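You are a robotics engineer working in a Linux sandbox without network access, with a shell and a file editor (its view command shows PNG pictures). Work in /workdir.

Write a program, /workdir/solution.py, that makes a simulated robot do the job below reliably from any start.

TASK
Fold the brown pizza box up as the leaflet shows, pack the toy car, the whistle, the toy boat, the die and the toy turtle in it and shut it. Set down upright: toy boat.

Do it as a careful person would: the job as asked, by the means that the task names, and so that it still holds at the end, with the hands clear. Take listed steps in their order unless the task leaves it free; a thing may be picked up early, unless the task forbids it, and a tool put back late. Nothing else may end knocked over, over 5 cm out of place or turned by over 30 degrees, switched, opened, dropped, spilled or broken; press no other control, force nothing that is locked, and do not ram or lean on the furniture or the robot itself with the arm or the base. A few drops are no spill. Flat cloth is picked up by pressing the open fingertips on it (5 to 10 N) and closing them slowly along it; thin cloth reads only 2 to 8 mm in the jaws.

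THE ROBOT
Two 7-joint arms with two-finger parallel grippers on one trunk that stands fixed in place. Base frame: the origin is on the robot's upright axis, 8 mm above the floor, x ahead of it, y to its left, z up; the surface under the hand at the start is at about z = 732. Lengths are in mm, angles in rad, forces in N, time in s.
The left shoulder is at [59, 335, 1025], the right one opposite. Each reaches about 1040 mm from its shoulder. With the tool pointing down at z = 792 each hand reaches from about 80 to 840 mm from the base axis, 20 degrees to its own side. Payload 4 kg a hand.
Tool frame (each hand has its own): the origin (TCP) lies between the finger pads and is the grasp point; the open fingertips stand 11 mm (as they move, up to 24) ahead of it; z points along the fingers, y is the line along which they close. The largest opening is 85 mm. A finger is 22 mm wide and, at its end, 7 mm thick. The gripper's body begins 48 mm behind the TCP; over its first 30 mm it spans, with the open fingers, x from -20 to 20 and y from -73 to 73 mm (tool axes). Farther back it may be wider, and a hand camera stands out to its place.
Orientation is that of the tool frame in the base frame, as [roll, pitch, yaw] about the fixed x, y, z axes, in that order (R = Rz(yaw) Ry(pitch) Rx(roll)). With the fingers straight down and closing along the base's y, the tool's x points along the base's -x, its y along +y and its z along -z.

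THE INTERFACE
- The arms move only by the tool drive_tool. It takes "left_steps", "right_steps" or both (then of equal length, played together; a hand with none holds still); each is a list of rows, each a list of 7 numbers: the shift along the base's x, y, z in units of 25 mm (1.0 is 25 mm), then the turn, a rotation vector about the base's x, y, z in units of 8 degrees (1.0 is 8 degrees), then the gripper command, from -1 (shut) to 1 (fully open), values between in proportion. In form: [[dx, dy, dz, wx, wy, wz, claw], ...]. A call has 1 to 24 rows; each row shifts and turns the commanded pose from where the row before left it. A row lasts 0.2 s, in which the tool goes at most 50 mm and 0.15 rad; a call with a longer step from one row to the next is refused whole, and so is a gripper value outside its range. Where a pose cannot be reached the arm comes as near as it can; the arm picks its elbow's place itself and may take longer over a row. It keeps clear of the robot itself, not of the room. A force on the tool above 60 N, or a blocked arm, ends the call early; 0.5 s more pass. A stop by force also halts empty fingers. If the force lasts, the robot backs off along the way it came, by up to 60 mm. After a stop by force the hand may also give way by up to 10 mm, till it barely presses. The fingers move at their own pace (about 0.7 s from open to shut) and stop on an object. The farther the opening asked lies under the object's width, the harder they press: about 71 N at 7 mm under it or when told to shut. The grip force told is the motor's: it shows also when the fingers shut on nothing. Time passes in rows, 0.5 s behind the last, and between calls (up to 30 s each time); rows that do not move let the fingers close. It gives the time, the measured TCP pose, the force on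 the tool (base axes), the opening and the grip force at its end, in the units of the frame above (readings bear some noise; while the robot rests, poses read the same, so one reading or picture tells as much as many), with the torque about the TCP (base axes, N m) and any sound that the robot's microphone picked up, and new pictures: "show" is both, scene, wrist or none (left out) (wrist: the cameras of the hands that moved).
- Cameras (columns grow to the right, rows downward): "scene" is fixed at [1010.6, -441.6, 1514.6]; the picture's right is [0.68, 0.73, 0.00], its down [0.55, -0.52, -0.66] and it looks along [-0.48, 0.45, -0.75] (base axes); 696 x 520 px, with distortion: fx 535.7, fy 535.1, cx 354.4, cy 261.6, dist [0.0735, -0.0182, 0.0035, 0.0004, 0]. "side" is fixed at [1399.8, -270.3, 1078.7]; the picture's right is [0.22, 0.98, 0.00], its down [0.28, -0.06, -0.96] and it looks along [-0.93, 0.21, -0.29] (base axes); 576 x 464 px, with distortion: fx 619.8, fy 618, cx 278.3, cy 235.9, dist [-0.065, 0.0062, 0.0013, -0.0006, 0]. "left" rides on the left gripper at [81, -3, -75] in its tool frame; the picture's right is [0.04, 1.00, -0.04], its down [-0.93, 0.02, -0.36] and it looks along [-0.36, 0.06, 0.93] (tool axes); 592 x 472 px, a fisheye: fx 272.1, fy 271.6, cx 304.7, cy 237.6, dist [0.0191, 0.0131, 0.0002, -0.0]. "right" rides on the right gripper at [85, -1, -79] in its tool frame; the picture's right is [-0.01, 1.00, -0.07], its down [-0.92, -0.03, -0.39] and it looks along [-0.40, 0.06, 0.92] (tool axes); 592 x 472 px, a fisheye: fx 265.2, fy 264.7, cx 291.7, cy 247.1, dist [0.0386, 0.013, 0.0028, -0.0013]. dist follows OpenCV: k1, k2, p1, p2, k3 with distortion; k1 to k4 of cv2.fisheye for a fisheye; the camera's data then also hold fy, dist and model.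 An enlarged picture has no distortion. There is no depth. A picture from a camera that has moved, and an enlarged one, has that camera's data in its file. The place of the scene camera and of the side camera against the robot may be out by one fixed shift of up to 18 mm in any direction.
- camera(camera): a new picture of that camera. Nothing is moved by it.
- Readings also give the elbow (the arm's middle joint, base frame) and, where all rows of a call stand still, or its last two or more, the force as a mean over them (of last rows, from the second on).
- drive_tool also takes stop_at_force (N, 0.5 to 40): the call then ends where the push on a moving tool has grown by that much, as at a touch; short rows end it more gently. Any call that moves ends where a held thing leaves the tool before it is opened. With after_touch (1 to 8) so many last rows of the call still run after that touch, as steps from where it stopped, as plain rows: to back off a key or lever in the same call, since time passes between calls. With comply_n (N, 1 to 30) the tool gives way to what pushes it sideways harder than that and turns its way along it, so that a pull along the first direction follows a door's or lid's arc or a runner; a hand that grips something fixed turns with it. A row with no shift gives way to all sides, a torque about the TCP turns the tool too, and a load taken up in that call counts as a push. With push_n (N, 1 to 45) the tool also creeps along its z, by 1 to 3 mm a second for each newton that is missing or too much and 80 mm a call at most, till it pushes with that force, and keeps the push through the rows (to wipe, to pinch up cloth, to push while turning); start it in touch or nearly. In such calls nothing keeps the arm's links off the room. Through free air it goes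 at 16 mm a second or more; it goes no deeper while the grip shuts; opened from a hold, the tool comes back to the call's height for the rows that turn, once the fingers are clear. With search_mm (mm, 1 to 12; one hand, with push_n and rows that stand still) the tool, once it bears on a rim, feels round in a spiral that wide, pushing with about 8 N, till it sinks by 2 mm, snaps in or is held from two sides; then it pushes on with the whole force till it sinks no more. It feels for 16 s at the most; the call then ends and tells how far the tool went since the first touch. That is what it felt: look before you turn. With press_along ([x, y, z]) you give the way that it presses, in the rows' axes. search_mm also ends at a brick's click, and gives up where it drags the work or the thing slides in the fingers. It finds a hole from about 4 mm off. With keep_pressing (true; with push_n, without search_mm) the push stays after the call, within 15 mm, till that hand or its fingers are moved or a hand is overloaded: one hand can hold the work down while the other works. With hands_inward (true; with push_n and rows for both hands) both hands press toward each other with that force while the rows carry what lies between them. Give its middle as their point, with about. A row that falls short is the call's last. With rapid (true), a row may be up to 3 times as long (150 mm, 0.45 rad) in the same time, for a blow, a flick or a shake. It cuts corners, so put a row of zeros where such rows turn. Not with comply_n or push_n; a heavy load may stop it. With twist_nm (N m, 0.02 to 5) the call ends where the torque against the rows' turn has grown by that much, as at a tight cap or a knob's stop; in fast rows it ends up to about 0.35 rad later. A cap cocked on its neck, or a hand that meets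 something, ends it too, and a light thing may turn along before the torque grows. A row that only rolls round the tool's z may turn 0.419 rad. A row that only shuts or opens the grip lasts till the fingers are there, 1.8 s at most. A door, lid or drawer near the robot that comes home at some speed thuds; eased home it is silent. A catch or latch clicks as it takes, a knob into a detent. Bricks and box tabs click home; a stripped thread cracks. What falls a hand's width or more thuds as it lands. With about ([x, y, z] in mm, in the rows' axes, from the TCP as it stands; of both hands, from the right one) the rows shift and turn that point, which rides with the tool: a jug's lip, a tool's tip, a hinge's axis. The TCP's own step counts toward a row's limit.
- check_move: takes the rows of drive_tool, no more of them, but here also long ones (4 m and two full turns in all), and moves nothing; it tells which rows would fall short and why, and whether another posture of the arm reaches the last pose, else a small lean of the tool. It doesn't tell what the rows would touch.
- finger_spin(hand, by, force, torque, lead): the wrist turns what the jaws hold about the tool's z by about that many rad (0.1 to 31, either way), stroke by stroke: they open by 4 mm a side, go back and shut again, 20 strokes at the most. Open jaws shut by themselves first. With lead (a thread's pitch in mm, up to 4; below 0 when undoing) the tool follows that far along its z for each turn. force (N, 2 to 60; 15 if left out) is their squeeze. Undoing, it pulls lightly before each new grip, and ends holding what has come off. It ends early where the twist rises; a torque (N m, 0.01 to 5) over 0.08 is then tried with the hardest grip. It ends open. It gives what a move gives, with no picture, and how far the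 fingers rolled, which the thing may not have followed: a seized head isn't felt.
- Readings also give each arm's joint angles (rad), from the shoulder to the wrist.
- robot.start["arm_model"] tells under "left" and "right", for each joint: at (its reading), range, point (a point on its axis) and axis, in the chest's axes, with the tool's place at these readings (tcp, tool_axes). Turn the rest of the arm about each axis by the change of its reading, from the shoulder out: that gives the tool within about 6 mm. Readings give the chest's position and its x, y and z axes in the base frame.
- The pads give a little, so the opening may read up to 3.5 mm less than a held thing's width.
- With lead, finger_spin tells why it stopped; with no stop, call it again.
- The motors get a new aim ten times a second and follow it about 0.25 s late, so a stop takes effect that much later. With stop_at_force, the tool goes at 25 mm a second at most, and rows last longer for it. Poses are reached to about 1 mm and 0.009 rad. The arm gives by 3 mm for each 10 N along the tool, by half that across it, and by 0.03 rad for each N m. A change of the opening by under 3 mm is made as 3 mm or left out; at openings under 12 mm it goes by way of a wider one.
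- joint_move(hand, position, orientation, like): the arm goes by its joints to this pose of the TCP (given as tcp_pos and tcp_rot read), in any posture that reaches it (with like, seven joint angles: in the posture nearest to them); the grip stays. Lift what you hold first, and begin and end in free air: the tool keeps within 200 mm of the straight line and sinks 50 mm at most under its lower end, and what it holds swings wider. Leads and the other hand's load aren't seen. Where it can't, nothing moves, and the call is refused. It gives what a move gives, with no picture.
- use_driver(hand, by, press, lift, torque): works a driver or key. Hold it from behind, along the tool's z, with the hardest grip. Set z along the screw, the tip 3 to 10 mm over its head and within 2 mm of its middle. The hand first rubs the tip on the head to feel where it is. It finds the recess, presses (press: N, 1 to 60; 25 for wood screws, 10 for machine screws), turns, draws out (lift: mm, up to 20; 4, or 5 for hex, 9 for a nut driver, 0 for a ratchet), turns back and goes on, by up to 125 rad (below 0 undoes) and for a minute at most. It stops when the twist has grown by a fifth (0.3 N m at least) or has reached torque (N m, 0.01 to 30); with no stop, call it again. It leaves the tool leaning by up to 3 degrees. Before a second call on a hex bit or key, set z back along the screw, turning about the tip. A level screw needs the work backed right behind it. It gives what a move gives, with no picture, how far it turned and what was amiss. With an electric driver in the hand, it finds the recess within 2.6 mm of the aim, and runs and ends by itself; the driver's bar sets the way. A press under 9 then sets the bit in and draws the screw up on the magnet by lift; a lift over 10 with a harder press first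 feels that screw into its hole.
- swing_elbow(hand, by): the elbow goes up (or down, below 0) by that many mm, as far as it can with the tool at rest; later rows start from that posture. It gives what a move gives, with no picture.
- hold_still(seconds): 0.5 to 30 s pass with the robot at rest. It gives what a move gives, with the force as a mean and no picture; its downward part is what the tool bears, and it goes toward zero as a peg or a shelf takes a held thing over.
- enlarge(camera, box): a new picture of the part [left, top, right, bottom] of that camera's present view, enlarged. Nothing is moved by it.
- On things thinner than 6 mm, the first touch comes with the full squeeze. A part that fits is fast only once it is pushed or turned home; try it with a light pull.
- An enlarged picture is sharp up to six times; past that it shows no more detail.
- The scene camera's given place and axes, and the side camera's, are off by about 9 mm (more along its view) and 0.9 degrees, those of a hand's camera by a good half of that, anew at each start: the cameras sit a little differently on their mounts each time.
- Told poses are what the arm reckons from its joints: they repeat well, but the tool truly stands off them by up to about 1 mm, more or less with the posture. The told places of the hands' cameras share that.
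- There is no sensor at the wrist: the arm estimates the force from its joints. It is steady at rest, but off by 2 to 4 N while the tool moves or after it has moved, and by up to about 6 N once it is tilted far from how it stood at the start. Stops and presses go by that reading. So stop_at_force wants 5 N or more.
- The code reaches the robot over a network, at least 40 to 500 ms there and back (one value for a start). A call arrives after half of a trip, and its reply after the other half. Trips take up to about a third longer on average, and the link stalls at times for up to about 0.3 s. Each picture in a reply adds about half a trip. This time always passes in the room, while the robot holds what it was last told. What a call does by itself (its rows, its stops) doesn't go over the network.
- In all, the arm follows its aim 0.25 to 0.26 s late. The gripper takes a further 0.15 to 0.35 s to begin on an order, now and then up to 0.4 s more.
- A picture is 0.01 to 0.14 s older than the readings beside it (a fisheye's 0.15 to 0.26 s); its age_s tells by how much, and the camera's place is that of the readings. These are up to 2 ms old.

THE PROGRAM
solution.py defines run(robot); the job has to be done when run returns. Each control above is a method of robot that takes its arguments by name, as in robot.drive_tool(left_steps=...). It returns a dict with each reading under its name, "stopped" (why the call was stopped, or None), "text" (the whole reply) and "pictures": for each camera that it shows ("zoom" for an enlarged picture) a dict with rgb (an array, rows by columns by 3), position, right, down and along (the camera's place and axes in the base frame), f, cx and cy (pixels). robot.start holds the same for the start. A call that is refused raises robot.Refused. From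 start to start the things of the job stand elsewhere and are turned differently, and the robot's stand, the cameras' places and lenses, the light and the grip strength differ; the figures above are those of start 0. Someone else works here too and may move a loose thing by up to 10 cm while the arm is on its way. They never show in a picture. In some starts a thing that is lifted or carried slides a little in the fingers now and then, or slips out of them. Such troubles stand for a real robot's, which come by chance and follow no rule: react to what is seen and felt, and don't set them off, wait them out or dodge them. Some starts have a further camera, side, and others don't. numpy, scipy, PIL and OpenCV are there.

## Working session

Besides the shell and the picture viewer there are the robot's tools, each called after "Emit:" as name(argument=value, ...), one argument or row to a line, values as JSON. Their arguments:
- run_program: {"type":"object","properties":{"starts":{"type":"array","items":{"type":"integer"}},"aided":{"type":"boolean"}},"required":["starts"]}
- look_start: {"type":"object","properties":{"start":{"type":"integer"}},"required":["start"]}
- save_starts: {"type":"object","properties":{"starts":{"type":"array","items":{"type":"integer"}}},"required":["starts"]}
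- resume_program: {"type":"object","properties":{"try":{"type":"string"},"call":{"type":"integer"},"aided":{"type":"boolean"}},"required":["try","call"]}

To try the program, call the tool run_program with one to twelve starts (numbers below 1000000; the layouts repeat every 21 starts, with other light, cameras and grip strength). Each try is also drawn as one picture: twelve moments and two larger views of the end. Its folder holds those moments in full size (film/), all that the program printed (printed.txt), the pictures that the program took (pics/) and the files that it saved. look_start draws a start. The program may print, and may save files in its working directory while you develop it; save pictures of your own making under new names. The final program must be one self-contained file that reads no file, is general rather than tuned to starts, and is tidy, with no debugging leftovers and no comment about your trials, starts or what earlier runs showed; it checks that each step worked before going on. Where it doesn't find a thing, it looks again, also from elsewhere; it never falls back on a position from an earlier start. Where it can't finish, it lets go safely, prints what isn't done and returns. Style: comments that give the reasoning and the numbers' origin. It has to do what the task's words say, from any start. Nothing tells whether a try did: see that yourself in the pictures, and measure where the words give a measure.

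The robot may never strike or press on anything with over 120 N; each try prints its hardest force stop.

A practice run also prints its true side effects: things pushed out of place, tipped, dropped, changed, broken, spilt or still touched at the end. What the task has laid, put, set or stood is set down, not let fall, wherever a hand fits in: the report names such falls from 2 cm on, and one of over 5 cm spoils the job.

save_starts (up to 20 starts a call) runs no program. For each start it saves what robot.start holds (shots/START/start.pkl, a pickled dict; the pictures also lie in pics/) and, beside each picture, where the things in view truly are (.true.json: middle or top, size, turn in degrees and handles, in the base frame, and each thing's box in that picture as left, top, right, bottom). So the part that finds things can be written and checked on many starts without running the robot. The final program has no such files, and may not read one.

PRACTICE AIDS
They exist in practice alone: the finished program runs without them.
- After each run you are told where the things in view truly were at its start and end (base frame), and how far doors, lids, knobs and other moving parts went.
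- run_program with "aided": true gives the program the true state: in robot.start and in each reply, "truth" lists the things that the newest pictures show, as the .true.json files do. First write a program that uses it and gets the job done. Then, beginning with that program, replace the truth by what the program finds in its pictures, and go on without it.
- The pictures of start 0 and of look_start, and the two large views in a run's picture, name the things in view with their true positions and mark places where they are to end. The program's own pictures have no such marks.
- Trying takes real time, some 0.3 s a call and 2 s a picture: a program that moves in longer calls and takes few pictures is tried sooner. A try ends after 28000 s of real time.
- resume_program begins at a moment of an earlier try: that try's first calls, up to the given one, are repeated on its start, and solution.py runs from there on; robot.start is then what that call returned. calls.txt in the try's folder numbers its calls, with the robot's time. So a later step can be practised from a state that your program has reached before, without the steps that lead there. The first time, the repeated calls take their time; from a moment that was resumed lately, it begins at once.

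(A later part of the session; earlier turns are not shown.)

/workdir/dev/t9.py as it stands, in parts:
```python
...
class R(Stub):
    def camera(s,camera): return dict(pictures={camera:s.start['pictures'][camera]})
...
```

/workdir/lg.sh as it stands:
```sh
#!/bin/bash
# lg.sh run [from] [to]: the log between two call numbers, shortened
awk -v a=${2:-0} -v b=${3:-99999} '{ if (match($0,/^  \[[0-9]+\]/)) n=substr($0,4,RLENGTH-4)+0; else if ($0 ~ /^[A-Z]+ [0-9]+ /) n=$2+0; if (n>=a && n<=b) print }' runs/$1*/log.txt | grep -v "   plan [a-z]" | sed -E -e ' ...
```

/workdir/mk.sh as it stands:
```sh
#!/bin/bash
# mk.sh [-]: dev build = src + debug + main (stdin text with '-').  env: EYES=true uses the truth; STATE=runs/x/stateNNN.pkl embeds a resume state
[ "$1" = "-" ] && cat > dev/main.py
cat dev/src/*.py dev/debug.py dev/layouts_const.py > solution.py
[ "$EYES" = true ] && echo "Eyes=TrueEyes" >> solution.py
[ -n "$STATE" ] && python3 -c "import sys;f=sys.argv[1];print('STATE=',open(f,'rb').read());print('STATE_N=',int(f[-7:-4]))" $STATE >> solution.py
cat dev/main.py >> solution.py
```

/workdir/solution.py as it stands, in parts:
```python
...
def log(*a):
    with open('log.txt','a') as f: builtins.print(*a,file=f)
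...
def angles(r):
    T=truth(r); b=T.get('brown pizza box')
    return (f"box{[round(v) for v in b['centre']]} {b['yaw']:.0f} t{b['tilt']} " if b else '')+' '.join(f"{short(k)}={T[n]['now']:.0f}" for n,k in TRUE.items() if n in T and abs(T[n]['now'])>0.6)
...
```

View /workdir/runs/046_start1019/film.png

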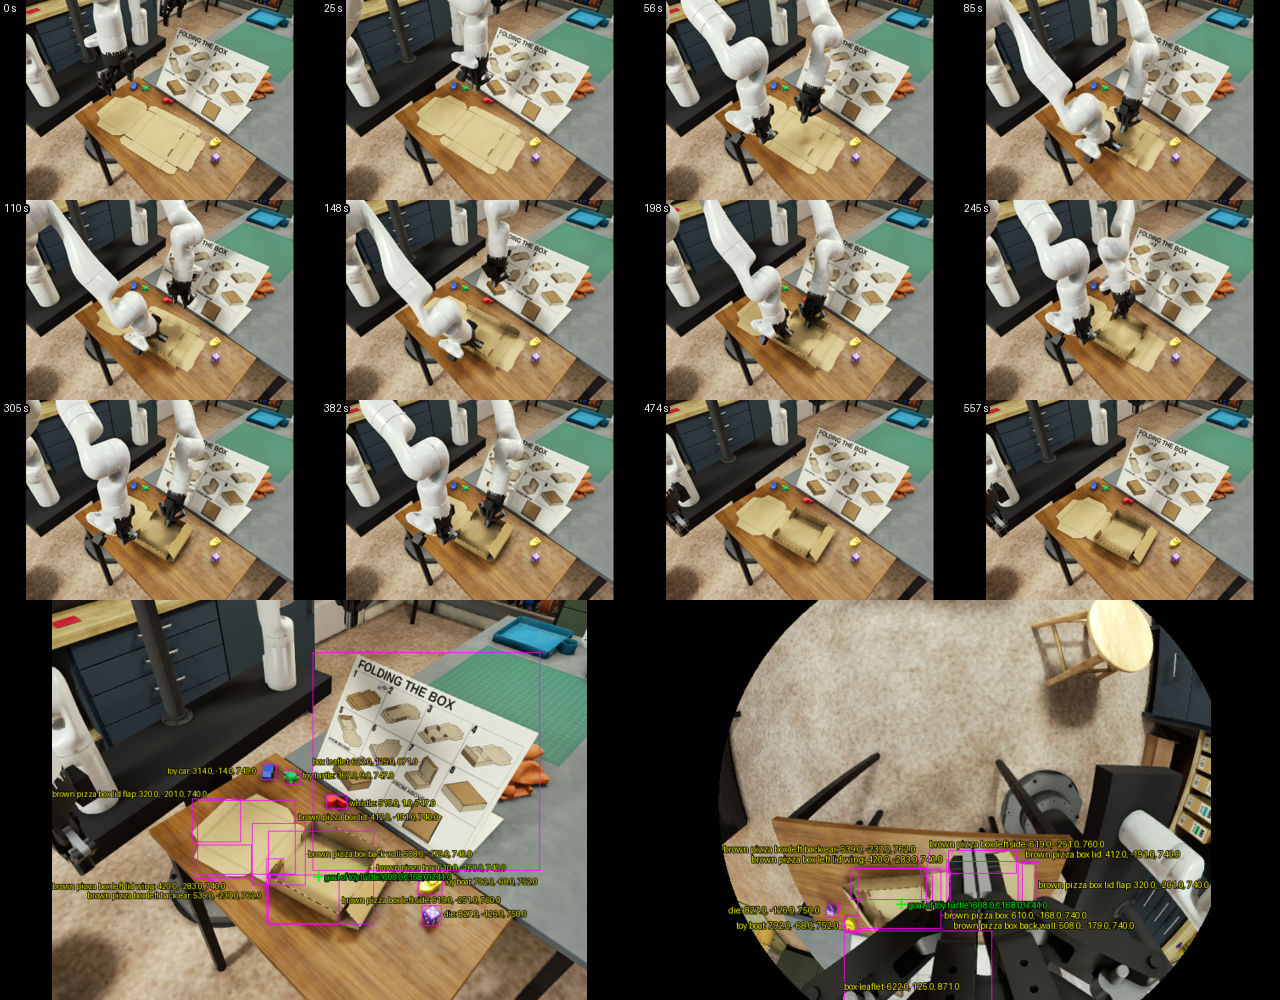

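```bash
cd /workdir && W=150 ./lg.sh 046_start1019 165 290 | grep -v "park\|stand_aside\|square_side\|press_base" | sed 's/roll_front<fold_front//' | head -60; ./mk.sh - <<'E'
def main(robot):
    log(angles(robot.start))
    r=robot.camera(camera='scene'); log(angles(r)); robot.camera(camera='right')
E
sed -i 's/^def run(robot):\n    global MODEL/XX/' solution.py; sed -n 500,507p runs/046_start1013/calls.txt | cut -c1-200
```

```text
 [165]  r [-105.1 -160.1 11.9] err [-0.1 0.1 -0.1] F [-0.7 -2.9 -1.8] g 0.0 
 [166]  l [80.7 33.2 50.2] err [-0.2 -1. 0.1] F [-2.7 0.6 -0.3] g 2.9 
 [167]  r [-65.8 -159.8 11.8] err [0.2 0.3 -0.2] F [0.2 -3.5 -1. ] g 0.0 
 [168]  l [80.5 27.7 15.5] err [-0.4 -2.4 1.5] F [-0.8 1.4 3.1] g 3.1 
 [169]  r [-43.8 -93.8 73.9] err [0.2 0.2 0.4] F [-0.5 -1.9 0. ] g 0.0 
LOOK 173 259s cpu1 [604.8 -166.3 738.1] 94.1 ag[54.] fr=92 
 [175]  r [-44.8 -71.8 43. ] err [0.2 0.1 3.9] F [-0.1 -1.2 4.5] g 45.1 
 [176]  r [-42.4 -74. 9.4] err [2.7 3.9 1.4] F [1.2 3.4 2.4] g 22.8 
 [177]  r [-42.3 -74.8 9.4] err [2.7 4.1 1.4] F [1.2 4.7 2.8] g 22.3 
 [178] pinch<roll_front r [-42.3 -74.8 9.4] err [2.7 4. 1.4] F [1.2 4.6 2.7] g 22.3 
RETRY roll_front () the right hand did not get hold of both layers of the front wall roll_front:1543 > pinch:1168
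 [179] draw_back<clear_hands r [-44.7 -78.1 8.8] err [0.4 0.8 0.8] F [0.4 1.3 -0.4] g 38.9 
 [180] draw_back<clear_hands r [-53.7 -79.2 77.9] err [-0.1 -0.3 0.5] F [0.5 -0.7 -0.7] g 38.4 
 [181] draw_back<let_go l [79.4 27.9 13.9] err [-0.2 -1.6 -0.1] F [-1.5 0.5 -0.9] g 14.8 
 [182] draw_back<let_go l [79.5 39.9 82.7] err [-0.2 -1.7 -0.3] F [-0.6 0.1 -0.1] g 14.8 
LOOK 189 292s cpu1 [604.6 -166.8 738.1] 94.6 ag[55.] fr=52 
LOOK 195 301s cpu2 [605.1 -167.4 738.1] 94.6 ag[51.] 
LOOK 201 307s cpu2 [605.2 -167.4 738.1] 94.6 ag[50.] 
 [204] let_go<hold_side l [45.6 -0.3 13.1] err [-0.1 -0.8 1.1] F [-0.1 0.5 -0.5] g 0.0 
 [205] draw_back<let_go l [75.4 -0.8 76.6] err [0.1 -1.3 1.1] F [-1.3 0.8 -1.2] g 0.0 
 [208] hold_side<roll_front l [84.1 27.8 71. ] err [0.6 -2.2 1. ] F [-1.2 1.1 0.5] g 36.0 
LOOK 212 328s cpu2 [605.7 -167.4 738.1] 94.5 ag[49.] 
 [213] hold_side<roll_front l [82.6 28.8 15.1] err [1.2 -1.7 1.1] F [-2. -0.4 1.1] g 36.0 
 [214] pinch<hold_side l [82. 28.2 15.2] err [0.5 -2.3 1.2] F [-2.3 0.1 1.4] g 2.9 
LOOK 218 334s cpu1 [606.3 -165.2 738.1] 94.8 ag[56.] 
 [219]  r [-43.6 -76.8 86.2] err [0.4 -0.2 0. ] F [-0.4 -0.7 -0.5] g 85.2 
 [220]  r [-43.4 -76.9 33.6] err [0.6 -0.3 0.4] F [0.1 -0.2 -0.2] g 85.2 
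 [221]  r [-43.5 -66.1 46. ] err [0.5 -0.5 0.8] F [1.2 -1.1 -2.9] g 48.0 
 [222]  r [-44. -73.8 17.2] err [-0. 3.2 9.2] F [0.1 10.1 11.9] g 46.0 
 [223]  r [-43.8 -74.4 16.9] err [0.2 3.6 8.9] F [0.1 10.8 12.4] g 46.0 
 [224] pinch<roll_front r [-43.6 -75.1 16.9] err [0.4 2.9 8.9] F [0.3 9.5 11.8] g 46.0 
RETRY roll_front () the right hand did not get hold of both layers of the front wall roll_front:1543 > pinch:1168
 [225] draw_back<clear_hands r [-43.6 -77.4 8.2] err [0.4 0.6 0.2] F [-0.5 -1.3 -2.3] g 61.6 
 [226] draw_back<clear_hands r [-52.2 -77.9 77.9] err [0.3 0.1 0.4] F [-0.3 0.1 -1.2] g 61.6 
 [227] draw_back<let_go l [80.1 28.9 15.2] err [0.6 -2.1 1.2] F [-1.3 0.7 1.6] g 14.8 
 [228] draw_back<let_go l [80.5 41. 84.2] err [0.9 -2.2 1.3] F [-1.7 0.4 0. ] g 14.8 
LOOK 235 366s cpu1 [604.3 -165.5 738.1] 95.0 ag[54.] fr=52 
LOOK 243 378s cpu2 [605.2 -165.9 738.1] 95.1 ag[51.] 
LOOK 249 384s cpu2 [605.6 -165.8 738.1] 95.1 ag[51.] 
 [252] let_go<hold_side l [45.2 1. 13.4] err [-0.2 -0.1 1.4] F [-0.2 1.2 -0.3] g 0.0 
 [253] draw_back<let_go l [75.4 0.2 77.5] err [0.3 -0.8 2.1] F [-0.7 1. -1.6] g 0.0 
 [256] hold_side<roll_front l [85. 29.4 71.6] err [1.5 -0.6 1.6] F [0.6 0.6 0. ] g 36.0 
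LOOK 260 404s cpu2 [606.1 -165.7 738.1] 95.1 ag[48.] 
 [261] hold_side<roll_front l [82.5 29.8 15.9] err [1.1 -0.7 1.9] F [-1. 0.2 -0.6] g 36.0 
 [262] pinch<hold_side l [82.4 29.9 15.2] err [1. -0.6 1.2] F [-0.8 0.1 -0.7] g 3.1 
LOOK 266 410s cpu1 [606.4 -163.5 738.1] 95.2 ag[53.] 
 [267]  r [-44.2 -76. 86.2] err [-0.2 0.5 0.1] F [-0.1 -0.9 -0.9] g 85.2 
 [268]  r [-44.4 -76.7 33.4] err [-0.4 -0.2 0.2] F [1. -0.9 0.2] g 85.2 
 [269]  r [-44.1 -66.2 46.6] err [-0.1 -0.6 1.3] F [0.3 -2.2 -4.1] g 48.0 
 [270]  r [-42.7 -73.6 7.6] err [1.3 3.4 -0.4] F [0.6 2.2 -1.2] g 33.1 
 [271]  r [-42.6 -74.9 6.7] err [1.4 3.1 -1.3] F [1.1 2.7 -2.3] g 26.4 
 [272] pinch<roll_front r [-43.3 -76.2 6.7] err [0.7 1.8 -1.3] F [1.4 1.2 -1.8] g 19.9 
RETRY roll_front () the right hand did not get hold of both layers of the front wall roll_front:1543 > pinch:1168
 [273] draw_back<clear_hands r [-44. -77.2 9.2] err [0. 0.8 1.2] F [1.2 0.6 -1.6] g 36.0 
 [274] draw_back<clear_hands r [-52.8 -78. 77.2] err [-0.2 0. -0.3] F [0.7 -1.1 -0.1] g 35.5 
 [275] draw_back<let_go l [80.3 30.1 15.6] err [1. -0.9 1.6] F [-1.5 -0.5 0.4] g 14.8 
 [276] draw_back<let_go l [80.8 41.9 84.9] err [1.6 -1.2 1.9] F [-1.8 -0.5 -1.3] g 14.8 
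LOOK 283 445s cpu3 [603.9 -163.1 738.1] 96.0 ag[45.] fr=108 
LOOK 287 449s cpu3 [604.1 -163.6 738.1] 95.5 ag[38. 37.] fr=104 
500 759.7 s drive_tool
501 760.8 s drive_tool
502 766.2 s drive_tool
503 769.7 s drive_tool
504 770.9 s drive_tool
505 774.2 s drive_tool
506 775.2 s hold_still
507 775.3 s enlarge
```

Emit:
resume_program(
  try="046_start1013",
  call=504,
  aided=true,
)

```text
start 1013: the program ran to its end; ended at 771 s after 2 calls; force stops 0; side effects: toy box lid is still touched; toy box flap is still touched; picture: runs/047_start1013/film.png
truly, at the start (base frame, mm): brown pizza box middle [468.0, -203.0, 732.0], turned -84.0 degrees; toy car middle [454.0, -9.0, 741.0], turned 2.0 degrees; brown pizza box inside top [469.0, -203.0, 734.0], turned -84.0 degrees; whistle middle [342.0, -9.0, 740.0], turned -40.0 degrees; toy boat middle [597.0, -15.0, 745.0], turned 54.0 degrees; die middle [840.0, -137.0, 743.0], turned 82.0 degrees; toy turtle middle [740.0, -20.0, 740.0], turned 75.0 degrees; brown pizza box right side middle [478.0, -304.0, 732.0], turned to 0.0 degrees (shut 90.0, open 0.0); brown pizza box right front ear middle [375.0, -315.0, 732.0], turned to -0.0 degrees (shut 90.0, open 0.0); box leaflet middle [628.0, 134.0, 864.0], turned -1.0 degrees; brown pizza box right back ear middle [579.0, -294.0, 732.0], turned to 0.0 degrees (shut 90.0, open 0.0); brown pizza box front wall middle [366.0, -214.0, 732.0], turned to -0.0 degrees (shut 90.0, open 0.0); brown pizza box wall top middle [342.0, -216.0, 732.0], turned to 0.0 degrees (shut 90.0, open 0.0); brown pizza box inner wall middle [319.0, -218.0, 732.0], turned to 0.0 degrees (shut 90.0, open 0.0); brown pizza box back wall middle [569.0, -192.0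, 732.0], turned to -0.0 degrees (shut 90.0, open 0.0); brown pizza box right lid wing middle [678.0, -274.0, 732.0], turned to 0.0 degrees (shut 90.0, open 0.0)
truly, at the end (base frame, mm): brown pizza box middle [580.0, -219.0, 732.0], turned 91.0 degrees; toy car middle [534.0, -186.0, 744.0], turned 1.0 degrees; brown pizza box inside top [578.0, -219.0, 734.0], turned 91.0 degrees; whistle middle [610.0, -182.0, 743.0], turned 1.0 degrees; toy boat middle [536.0, -262.0, 748.0], turned 180.0 degrees; die middle [572.0, -219.0, 746.0], turned 1.0 degrees; toy turtle middle [613.0, -256.0, 743.0], turned 3.0 degrees; brown pizza box lid flap middle [628.0, -218.0, 851.0], turned to 74.6 degrees (shut 90.0, open 0.0); brown pizza box lid middle [553.0, -219.0, 817.0], turned to 64.9 degrees (shut 90.0, open 0.0); brown pizza box wall top middle [658.0, -218.0, 774.0], turned to 83.6 degrees (shut 90.0, open 0.0); brown pizza box left lid wing middle [565.0, -296.0, 806.0], turned to 88.9 degrees (shut 90.0, open 0.0); brown pizza box right lid wing middle [564.0, -143.0, 806.0], turned to 94.6 degrees (shut 90.0, open 0.0); brown pizza box inner wall middle [654.0, -218.0, 754.0], turned to 95.3 degrees (shut 90.0, open 0.0); brown pizza box front wall middle [662.0, -218.0, 753.0], turned to 89.3 degrees (shut 90.0, open 0.0); brown pizza box left front ear middle [659.0, -274.0, 753.0], turned to 89.5 degrees (shut 90.0, open 0.0); brown pizza box right front ear middle [657.0, -162.0, 753.0], turned to 89.5 degrees (shut 90.0, open 0.0)
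truly, parts that move: brown pizza box right side turns from 90 (shut) to 0 (open) degrees: 0 at the start, 0 to 144.3 on the way, 88.8 at the end; brown pizza box right front ear turns from 90 (shut) to 0 (open) degrees: -0 at the start, -23.4 to 151.8 on the way, 89.5 at the end; brown pizza box right back ear turns from 90 (shut) to 0 (open) degrees: 0 at the start, -23.4 to 157.2 on the way, 90 at the end; brown pizza box front wall turns from 90 (shut) to 0 (open) degrees: -0 at the start, -0 to 90.7 on the way, 89.3 at the end; brown pizza box wall top turns from 90 (shut) to 0 (open) degrees: 0 at the start, 0 to 89.5 on the way, 83.6 at the end; brown pizza box inner wall turns from 90 (shut) to 0 (open) degrees: 0 at the start, 0 to 109.3 on the way, 95.3 at the end; brown pizza box back wall turns from 90 (shut) to 0 (open) degrees: -0 at the start, -0 to 90.6 on the way, 87.4 at the end; brown pizza box right lid wing turns from 90 (shut) to 0 (open) degrees: 0 at the start, -0.2 to 165 on the way, 94.6 at the end
```

```bash
cd /workdir && : > dev/main.py && ./mk.sh; cat mk.sh; wc -l dev/src/*.py solution.py
```

```text
#!/bin/bash
# mk.sh [-]: dev build = src + debug + main (stdin text with '-').  env: EYES=true uses the truth; STATE=runs/x/stateNNN.pkl embeds a resume state
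[ "$1" = "-" ] && cat > dev/main.py
cat dev/src/*.py dev/debug.py dev/layouts_const.py > solution.py
[ "$EYES" = true ] && echo "Eyes=TrueEyes" >> solution.py
[ -n "$STATE" ] && python3 -c "import sys;f=sys.argv[1];print('STATE=',open(f,'rb').read());print('STATE_N=',int(f[-7:-4]))" $STATE >> solution.py
cat dev/main.py >> solution.py
    84 dev/src/a_head.py
   151 dev/src/b_box.py
   340 dev/src/c_arms.py
   496 dev/src/d_eyes.py
   966 dev/src/e_job.py
  2192 solution.py
  4229 total
```

```bash
cd /workdir && cat dev/src/a_head.py dev/src/b_box.py
```

```text
"""Fold the pizza box as its leaflet shows, pack five toys in it and shut it.

The order is the leaflet's: sides, ears, front wall, inner wall, back wall, wings and
flap, then the toys, then the lid. One hand always holds the light box while the other
folds. Card springs back by nearly half, so each crease is bent well past square.

The box is followed by fitting a jointed model of it to the edges in the pictures. That
gives its place before each step and the angles of its creases after it.

Lengths are in mm and angles in degrees, but for the joints' (rad).
"""
import contextlib
import itertools
import re

import cv2
import numpy as np
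from scipy.spatial.transform import Rotation

X, Y, Z = np.eye(3)
HANDS = ('left', 'right')
OTHER = {'left': 'right', 'right': 'left'}


class Failed(Exception):
    """A step did not work, or cannot be done safely."""


class NoWay(Failed):
    """An arm has no clear way to where it is wanted."""


def vec(*numbers):
    return np.array(numbers, float)


def unit(v):
    return v / np.linalg.norm(v)


def cos_sin(degrees):
    return np.cos(np.radians(degrees)), np.sin(np.radians(degrees))


def turn(axis, degrees):
    """The matrix that turns about an axis."""
    return Rotation.from_rotvec(unit(axis) * np.radians(degrees)).as_matrix()


def towards(start, end, degrees):
    """The direction that lies so many degrees from one unit vector to a second, square one."""
    c, s = cos_sin(degrees)
    return c * start + s * end


def heading(way):
    return np.degrees(np.arctan2(way[1], way[0]))


def wrapped(degrees):
    return (degrees + 180) % 360 - 180


class Blocks:
    """Cuboids to keep clear of, each given as (middle, axes in columns, half sizes)."""

    def __init__(self, blocks):
        self.middles, self.axes, self.halves = (np.array(part, float) for part in zip(*blocks))

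    def local(self, points):
        return (points - self.middles[:, None]) @ self.axes

    def distance(self, points):
        outside = np.maximum(0, abs(self.local(points)) - self.halves[:, None])
        return np.linalg.norm(outside, axis=2).min(axis=0)

    def hide(self, points, eye):
        """For each flat block and each point, whether the block lies between point and eye."""
        start, end = self.local(points), self.local(eye[None])
        part = start[..., 2:] / (start - end)[..., 2:]
        return (abs(part[..., 0] - 0.5) < 0.5) & (
            abs(start + part * (end - start)) < self.halves[:, None]).all(axis=2)


# ---------------------------------------------------------------------------------------
# The box. Its frame lies on the table under the middle of its base: x across, y to the
# lid, z up. The figures are measured on the die-cut blank.

CARD = 3.0          # thickness; the creases turn about the card's middle
HALF = 81.5         # from the middle to each of the base's four creases
SIDE_EDGE = 122.7   # from the middle to a flat side's outer edge
WALL = 41.2         # a wall, from its crease to its top
EAR = 78.0          # from the middle to the ears' creases
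RIM = 6.8           # the strip between front wall and inner wall
FRONT = -78.0       # the middle of the finished double front wall
LID = 153.3         # from the lid's crease to the flap's
WING = 77.0         # from the middle to a wing's crease


def mirrored(outline):
    return [(-x, y) for x, y in reversed(outline)]


def whole(right_half):
    return right_half + mirrored(right_half)


def cut_blank():
    """Each panel: its parent, a point on its crease, the way out from there, its outline."""
    panels = {
        'base': (None, None, None, whole([(HALF, -HALF), (HALF, HALF)])),
        'front': ('base', -HALF * Y, -Y, whole([(83, -122.6), (83, -HALF)])),
        'rim': ('front', -122.6 * Y, -Y, whole([(78.5, -129.4), (78.5, -122.6)])),
        'inner': ('rim', -129.4 * Y, -Y, whole([(28, -167.4), (29, -170.4), (61, -170.4), (62, -167.4),
                                                (76, -167.4), (78.5, -129.4)])),
        'back': ('base', HALF * Y, Y, whole([(HALF, HALF), (HALF, 122.8)])),
        'lid': ('back', 122.8 * Y, Y, whole([(WING, 122.8), (WING, 276.1)])),
        'flap': ('lid', 276.1 * Y, Y, whole([(72, 276.1), (61, 308.4)])),
    }
    pairs = {
        'side': ('base', HALF * X, X, [(HALF, -EAR), (SIDE_EDGE, -EAR), (SIDE_EDGE, EAR), (HALF, EAR)]),
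        'front ear': ('side', -EAR * Y, -Y, [(84.5, -EAR), (84.5, -130.4), (110.5, -130.4),
                                             (120.6, -110.4), (120.6, -EAR)]),
        'back ear': ('side', EAR * Y, Y, [(120.6, EAR), (120.6, 107.6), (110.5, 127.6),
                                          (84.5, 127.6), (84.5, EAR)]),
        'wing': ('lid', WING * X, X, [(WING, 129.5), (84, 131), (92, 137), (100, 147.5),
                                      (110, 166), (110, 256.5), (WING, 270)]),
    }
    for (name, (parent, crease, out, outline)), side in itertools.product(pairs.items(), (1, -1)):
        flip = vec(side, 1, 1)
        panels[name, side] = ((parent, side) if parent in pairs else parent, crease * flip,
                              out * flip, outline if side > 0 else mirrored(outline))
    return panels


PANELS = cut_blank()


class Box:
    """Where the box stands and how far each crease is folded (0 is flat)."""

    def __init__(self, origin, yaw, folds=None):
        self.origin, self.yaw = np.array(origin, float), yaw
        self.axes = turn(Z, yaw)
        self.x, self.y = self.axes[:, 0], self.axes[:, 1]
        self.folds = dict(folds or dict.fromkeys(PANELS, 0.0))

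    def __call__(self, x, y, z):
        return self.origin + self.axes @ (x, y, z)

    def local(self, point):
        return (point - self.origin) @ self.axes

    def shift_to(self, other):
        """How far the walls have to move, at most, to stand like the other box's."""
        return np.linalg.norm(other.origin - self.origin) + HALF * np.linalg.norm(other.x - self.x)

    def over_base(self, point):
        return abs(self.local(point)[:2]).max() < HALF

    def floor_under(self, point):
        return vec(*point[:2], self.origin[2] + CARD * self.over_base(point))

    def frames(self):
        """For each panel, the turn and shift that take it from the flat blank into the room."""
        frames = {'base': (self.axes, self.origin)}
        for name, (parent, crease, out, _) in PANELS.items():
            if parent:
                axes, shift = frames[parent]
                fold, pivot = turn(np.cross(out, Z), self.folds[name]), crease + CARD / 2 * Z
                frames[name] = axes @ fold, shift + axes @ (pivot - fold @ pivot)
        return frames

    def blocks(self):
        blocks = []
        for name, (axes, shift) in self.frames().items():
            low, high = np.min(PANELS[name][3], axis=0), np.max(PANELS[name][3], axis=0)
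            blocks.append((shift + axes @ vec(*(low + high), CARD) / 2, axes,
                           vec(*(high - low), CARD) / 2))
        return blocks


def oblong(x0, x1, y0, y1, *heights):
    return list(itertools.product((x0, x1), (y0, y1), heights))


def disc(x, y, radius, *heights):
    return [(x + radius * c, y + radius * s, z) for c, s in map(cos_sin, range(0, 360, 30)) for z in heights]


# Each toy in the task's order: its length, width and height, good to some percent; two weighted
# sums of red, green and blue that are both positive only for its hue; and its coloured parts.
TOYS = {
    'toy car': ((48, 28, 22), ((0, -1, 1), (-1.6, 1.3, 0.3)),
                [oblong(-24, 24, -11.5, 11.5, 4, 13) + oblong(-14, 6, -10, 10, 22)]),
    'whistle': ((51, 25, 18), ((1, -1.7, 0.7), (1, 0.5, -1.5)),
                [disc(-13, 0, 12.5, 0, 18), oblong(-13, 25.5, 5.5, 12.5, 1, 17)]),
    'toy boat': ((49, 25, 28), ((-1.3, 2.3, -1), (2, -1, -1)),
                 [oblong(-24.5, 0, -12.5, 12.5, 3, 12) + disc(8, 0, 12.5, 3, 12) + [(24.5, 0, 12)],
                  oblong(-18, 2, -8, 8, 12, 21)]),
    'die': ((24, 24, 24), ((-0.4, -0.9, 1.3), (2, -1.7, -0.3)), [oblong(-11.5, 11.5, -11.5, 11.5, 1, 23)]),
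    'toy turtle': ((44, 30, 20), ((-1, 1, 0), (0, 1, -1)),
                   [disc(-5, 0, 15, 4, 10) + disc(-5, 0, 7, 20), disc(16, 0, 5.5, 5, 11)]
                   + [disc(x, y, 4, 1, 5) for x in (7, -16) for y in (11.5, -11.5)]),
}


class Toy:
    def __init__(self, name, foot, yaw):
        self.name, self.foot, self.yaw = name, foot, yaw
        self.size = vec(*TOYS[name][0])

    def half_extent(self, yaw):
        """How far it reaches from its middle, along x and y of axes turned by the yaw."""
        return (abs(turn(Z, self.yaw - yaw)) @ self.size)[:2] / 2

    def shift_to(self, other):
        """How far off a finger aimed at this toy would meet the other. Its ends count alike."""
        alike = 4 if self.name == 'die' else 2
        return np.linalg.norm(other.foot - self.foot) + abs(wrapped(alike * (other.yaw - self.yaw))) / alike / 4

    def gripped(self, axes):
        """The toy once pads with these tool axes have turned it square to them."""
        return Toy(self.name, self.foot, self.yaw + wrapped(4 * (heading(axes[:, 1]) - self.yaw)) / 4)

    def block(self):
        return self.foot + Z * self.size[2] / 2, turn(Z, self.yaw), self.size / 2


def leaflet_block(foot, yaw):
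    """The leaflet, 420 by 328, leans back on a stand at 54 degrees from the middle of its foot."""
    axes = turn(Z, yaw) @ turn(X, 54)
    return foot + 164 * axes[:, 1], axes, vec(210, 164, 0)
```

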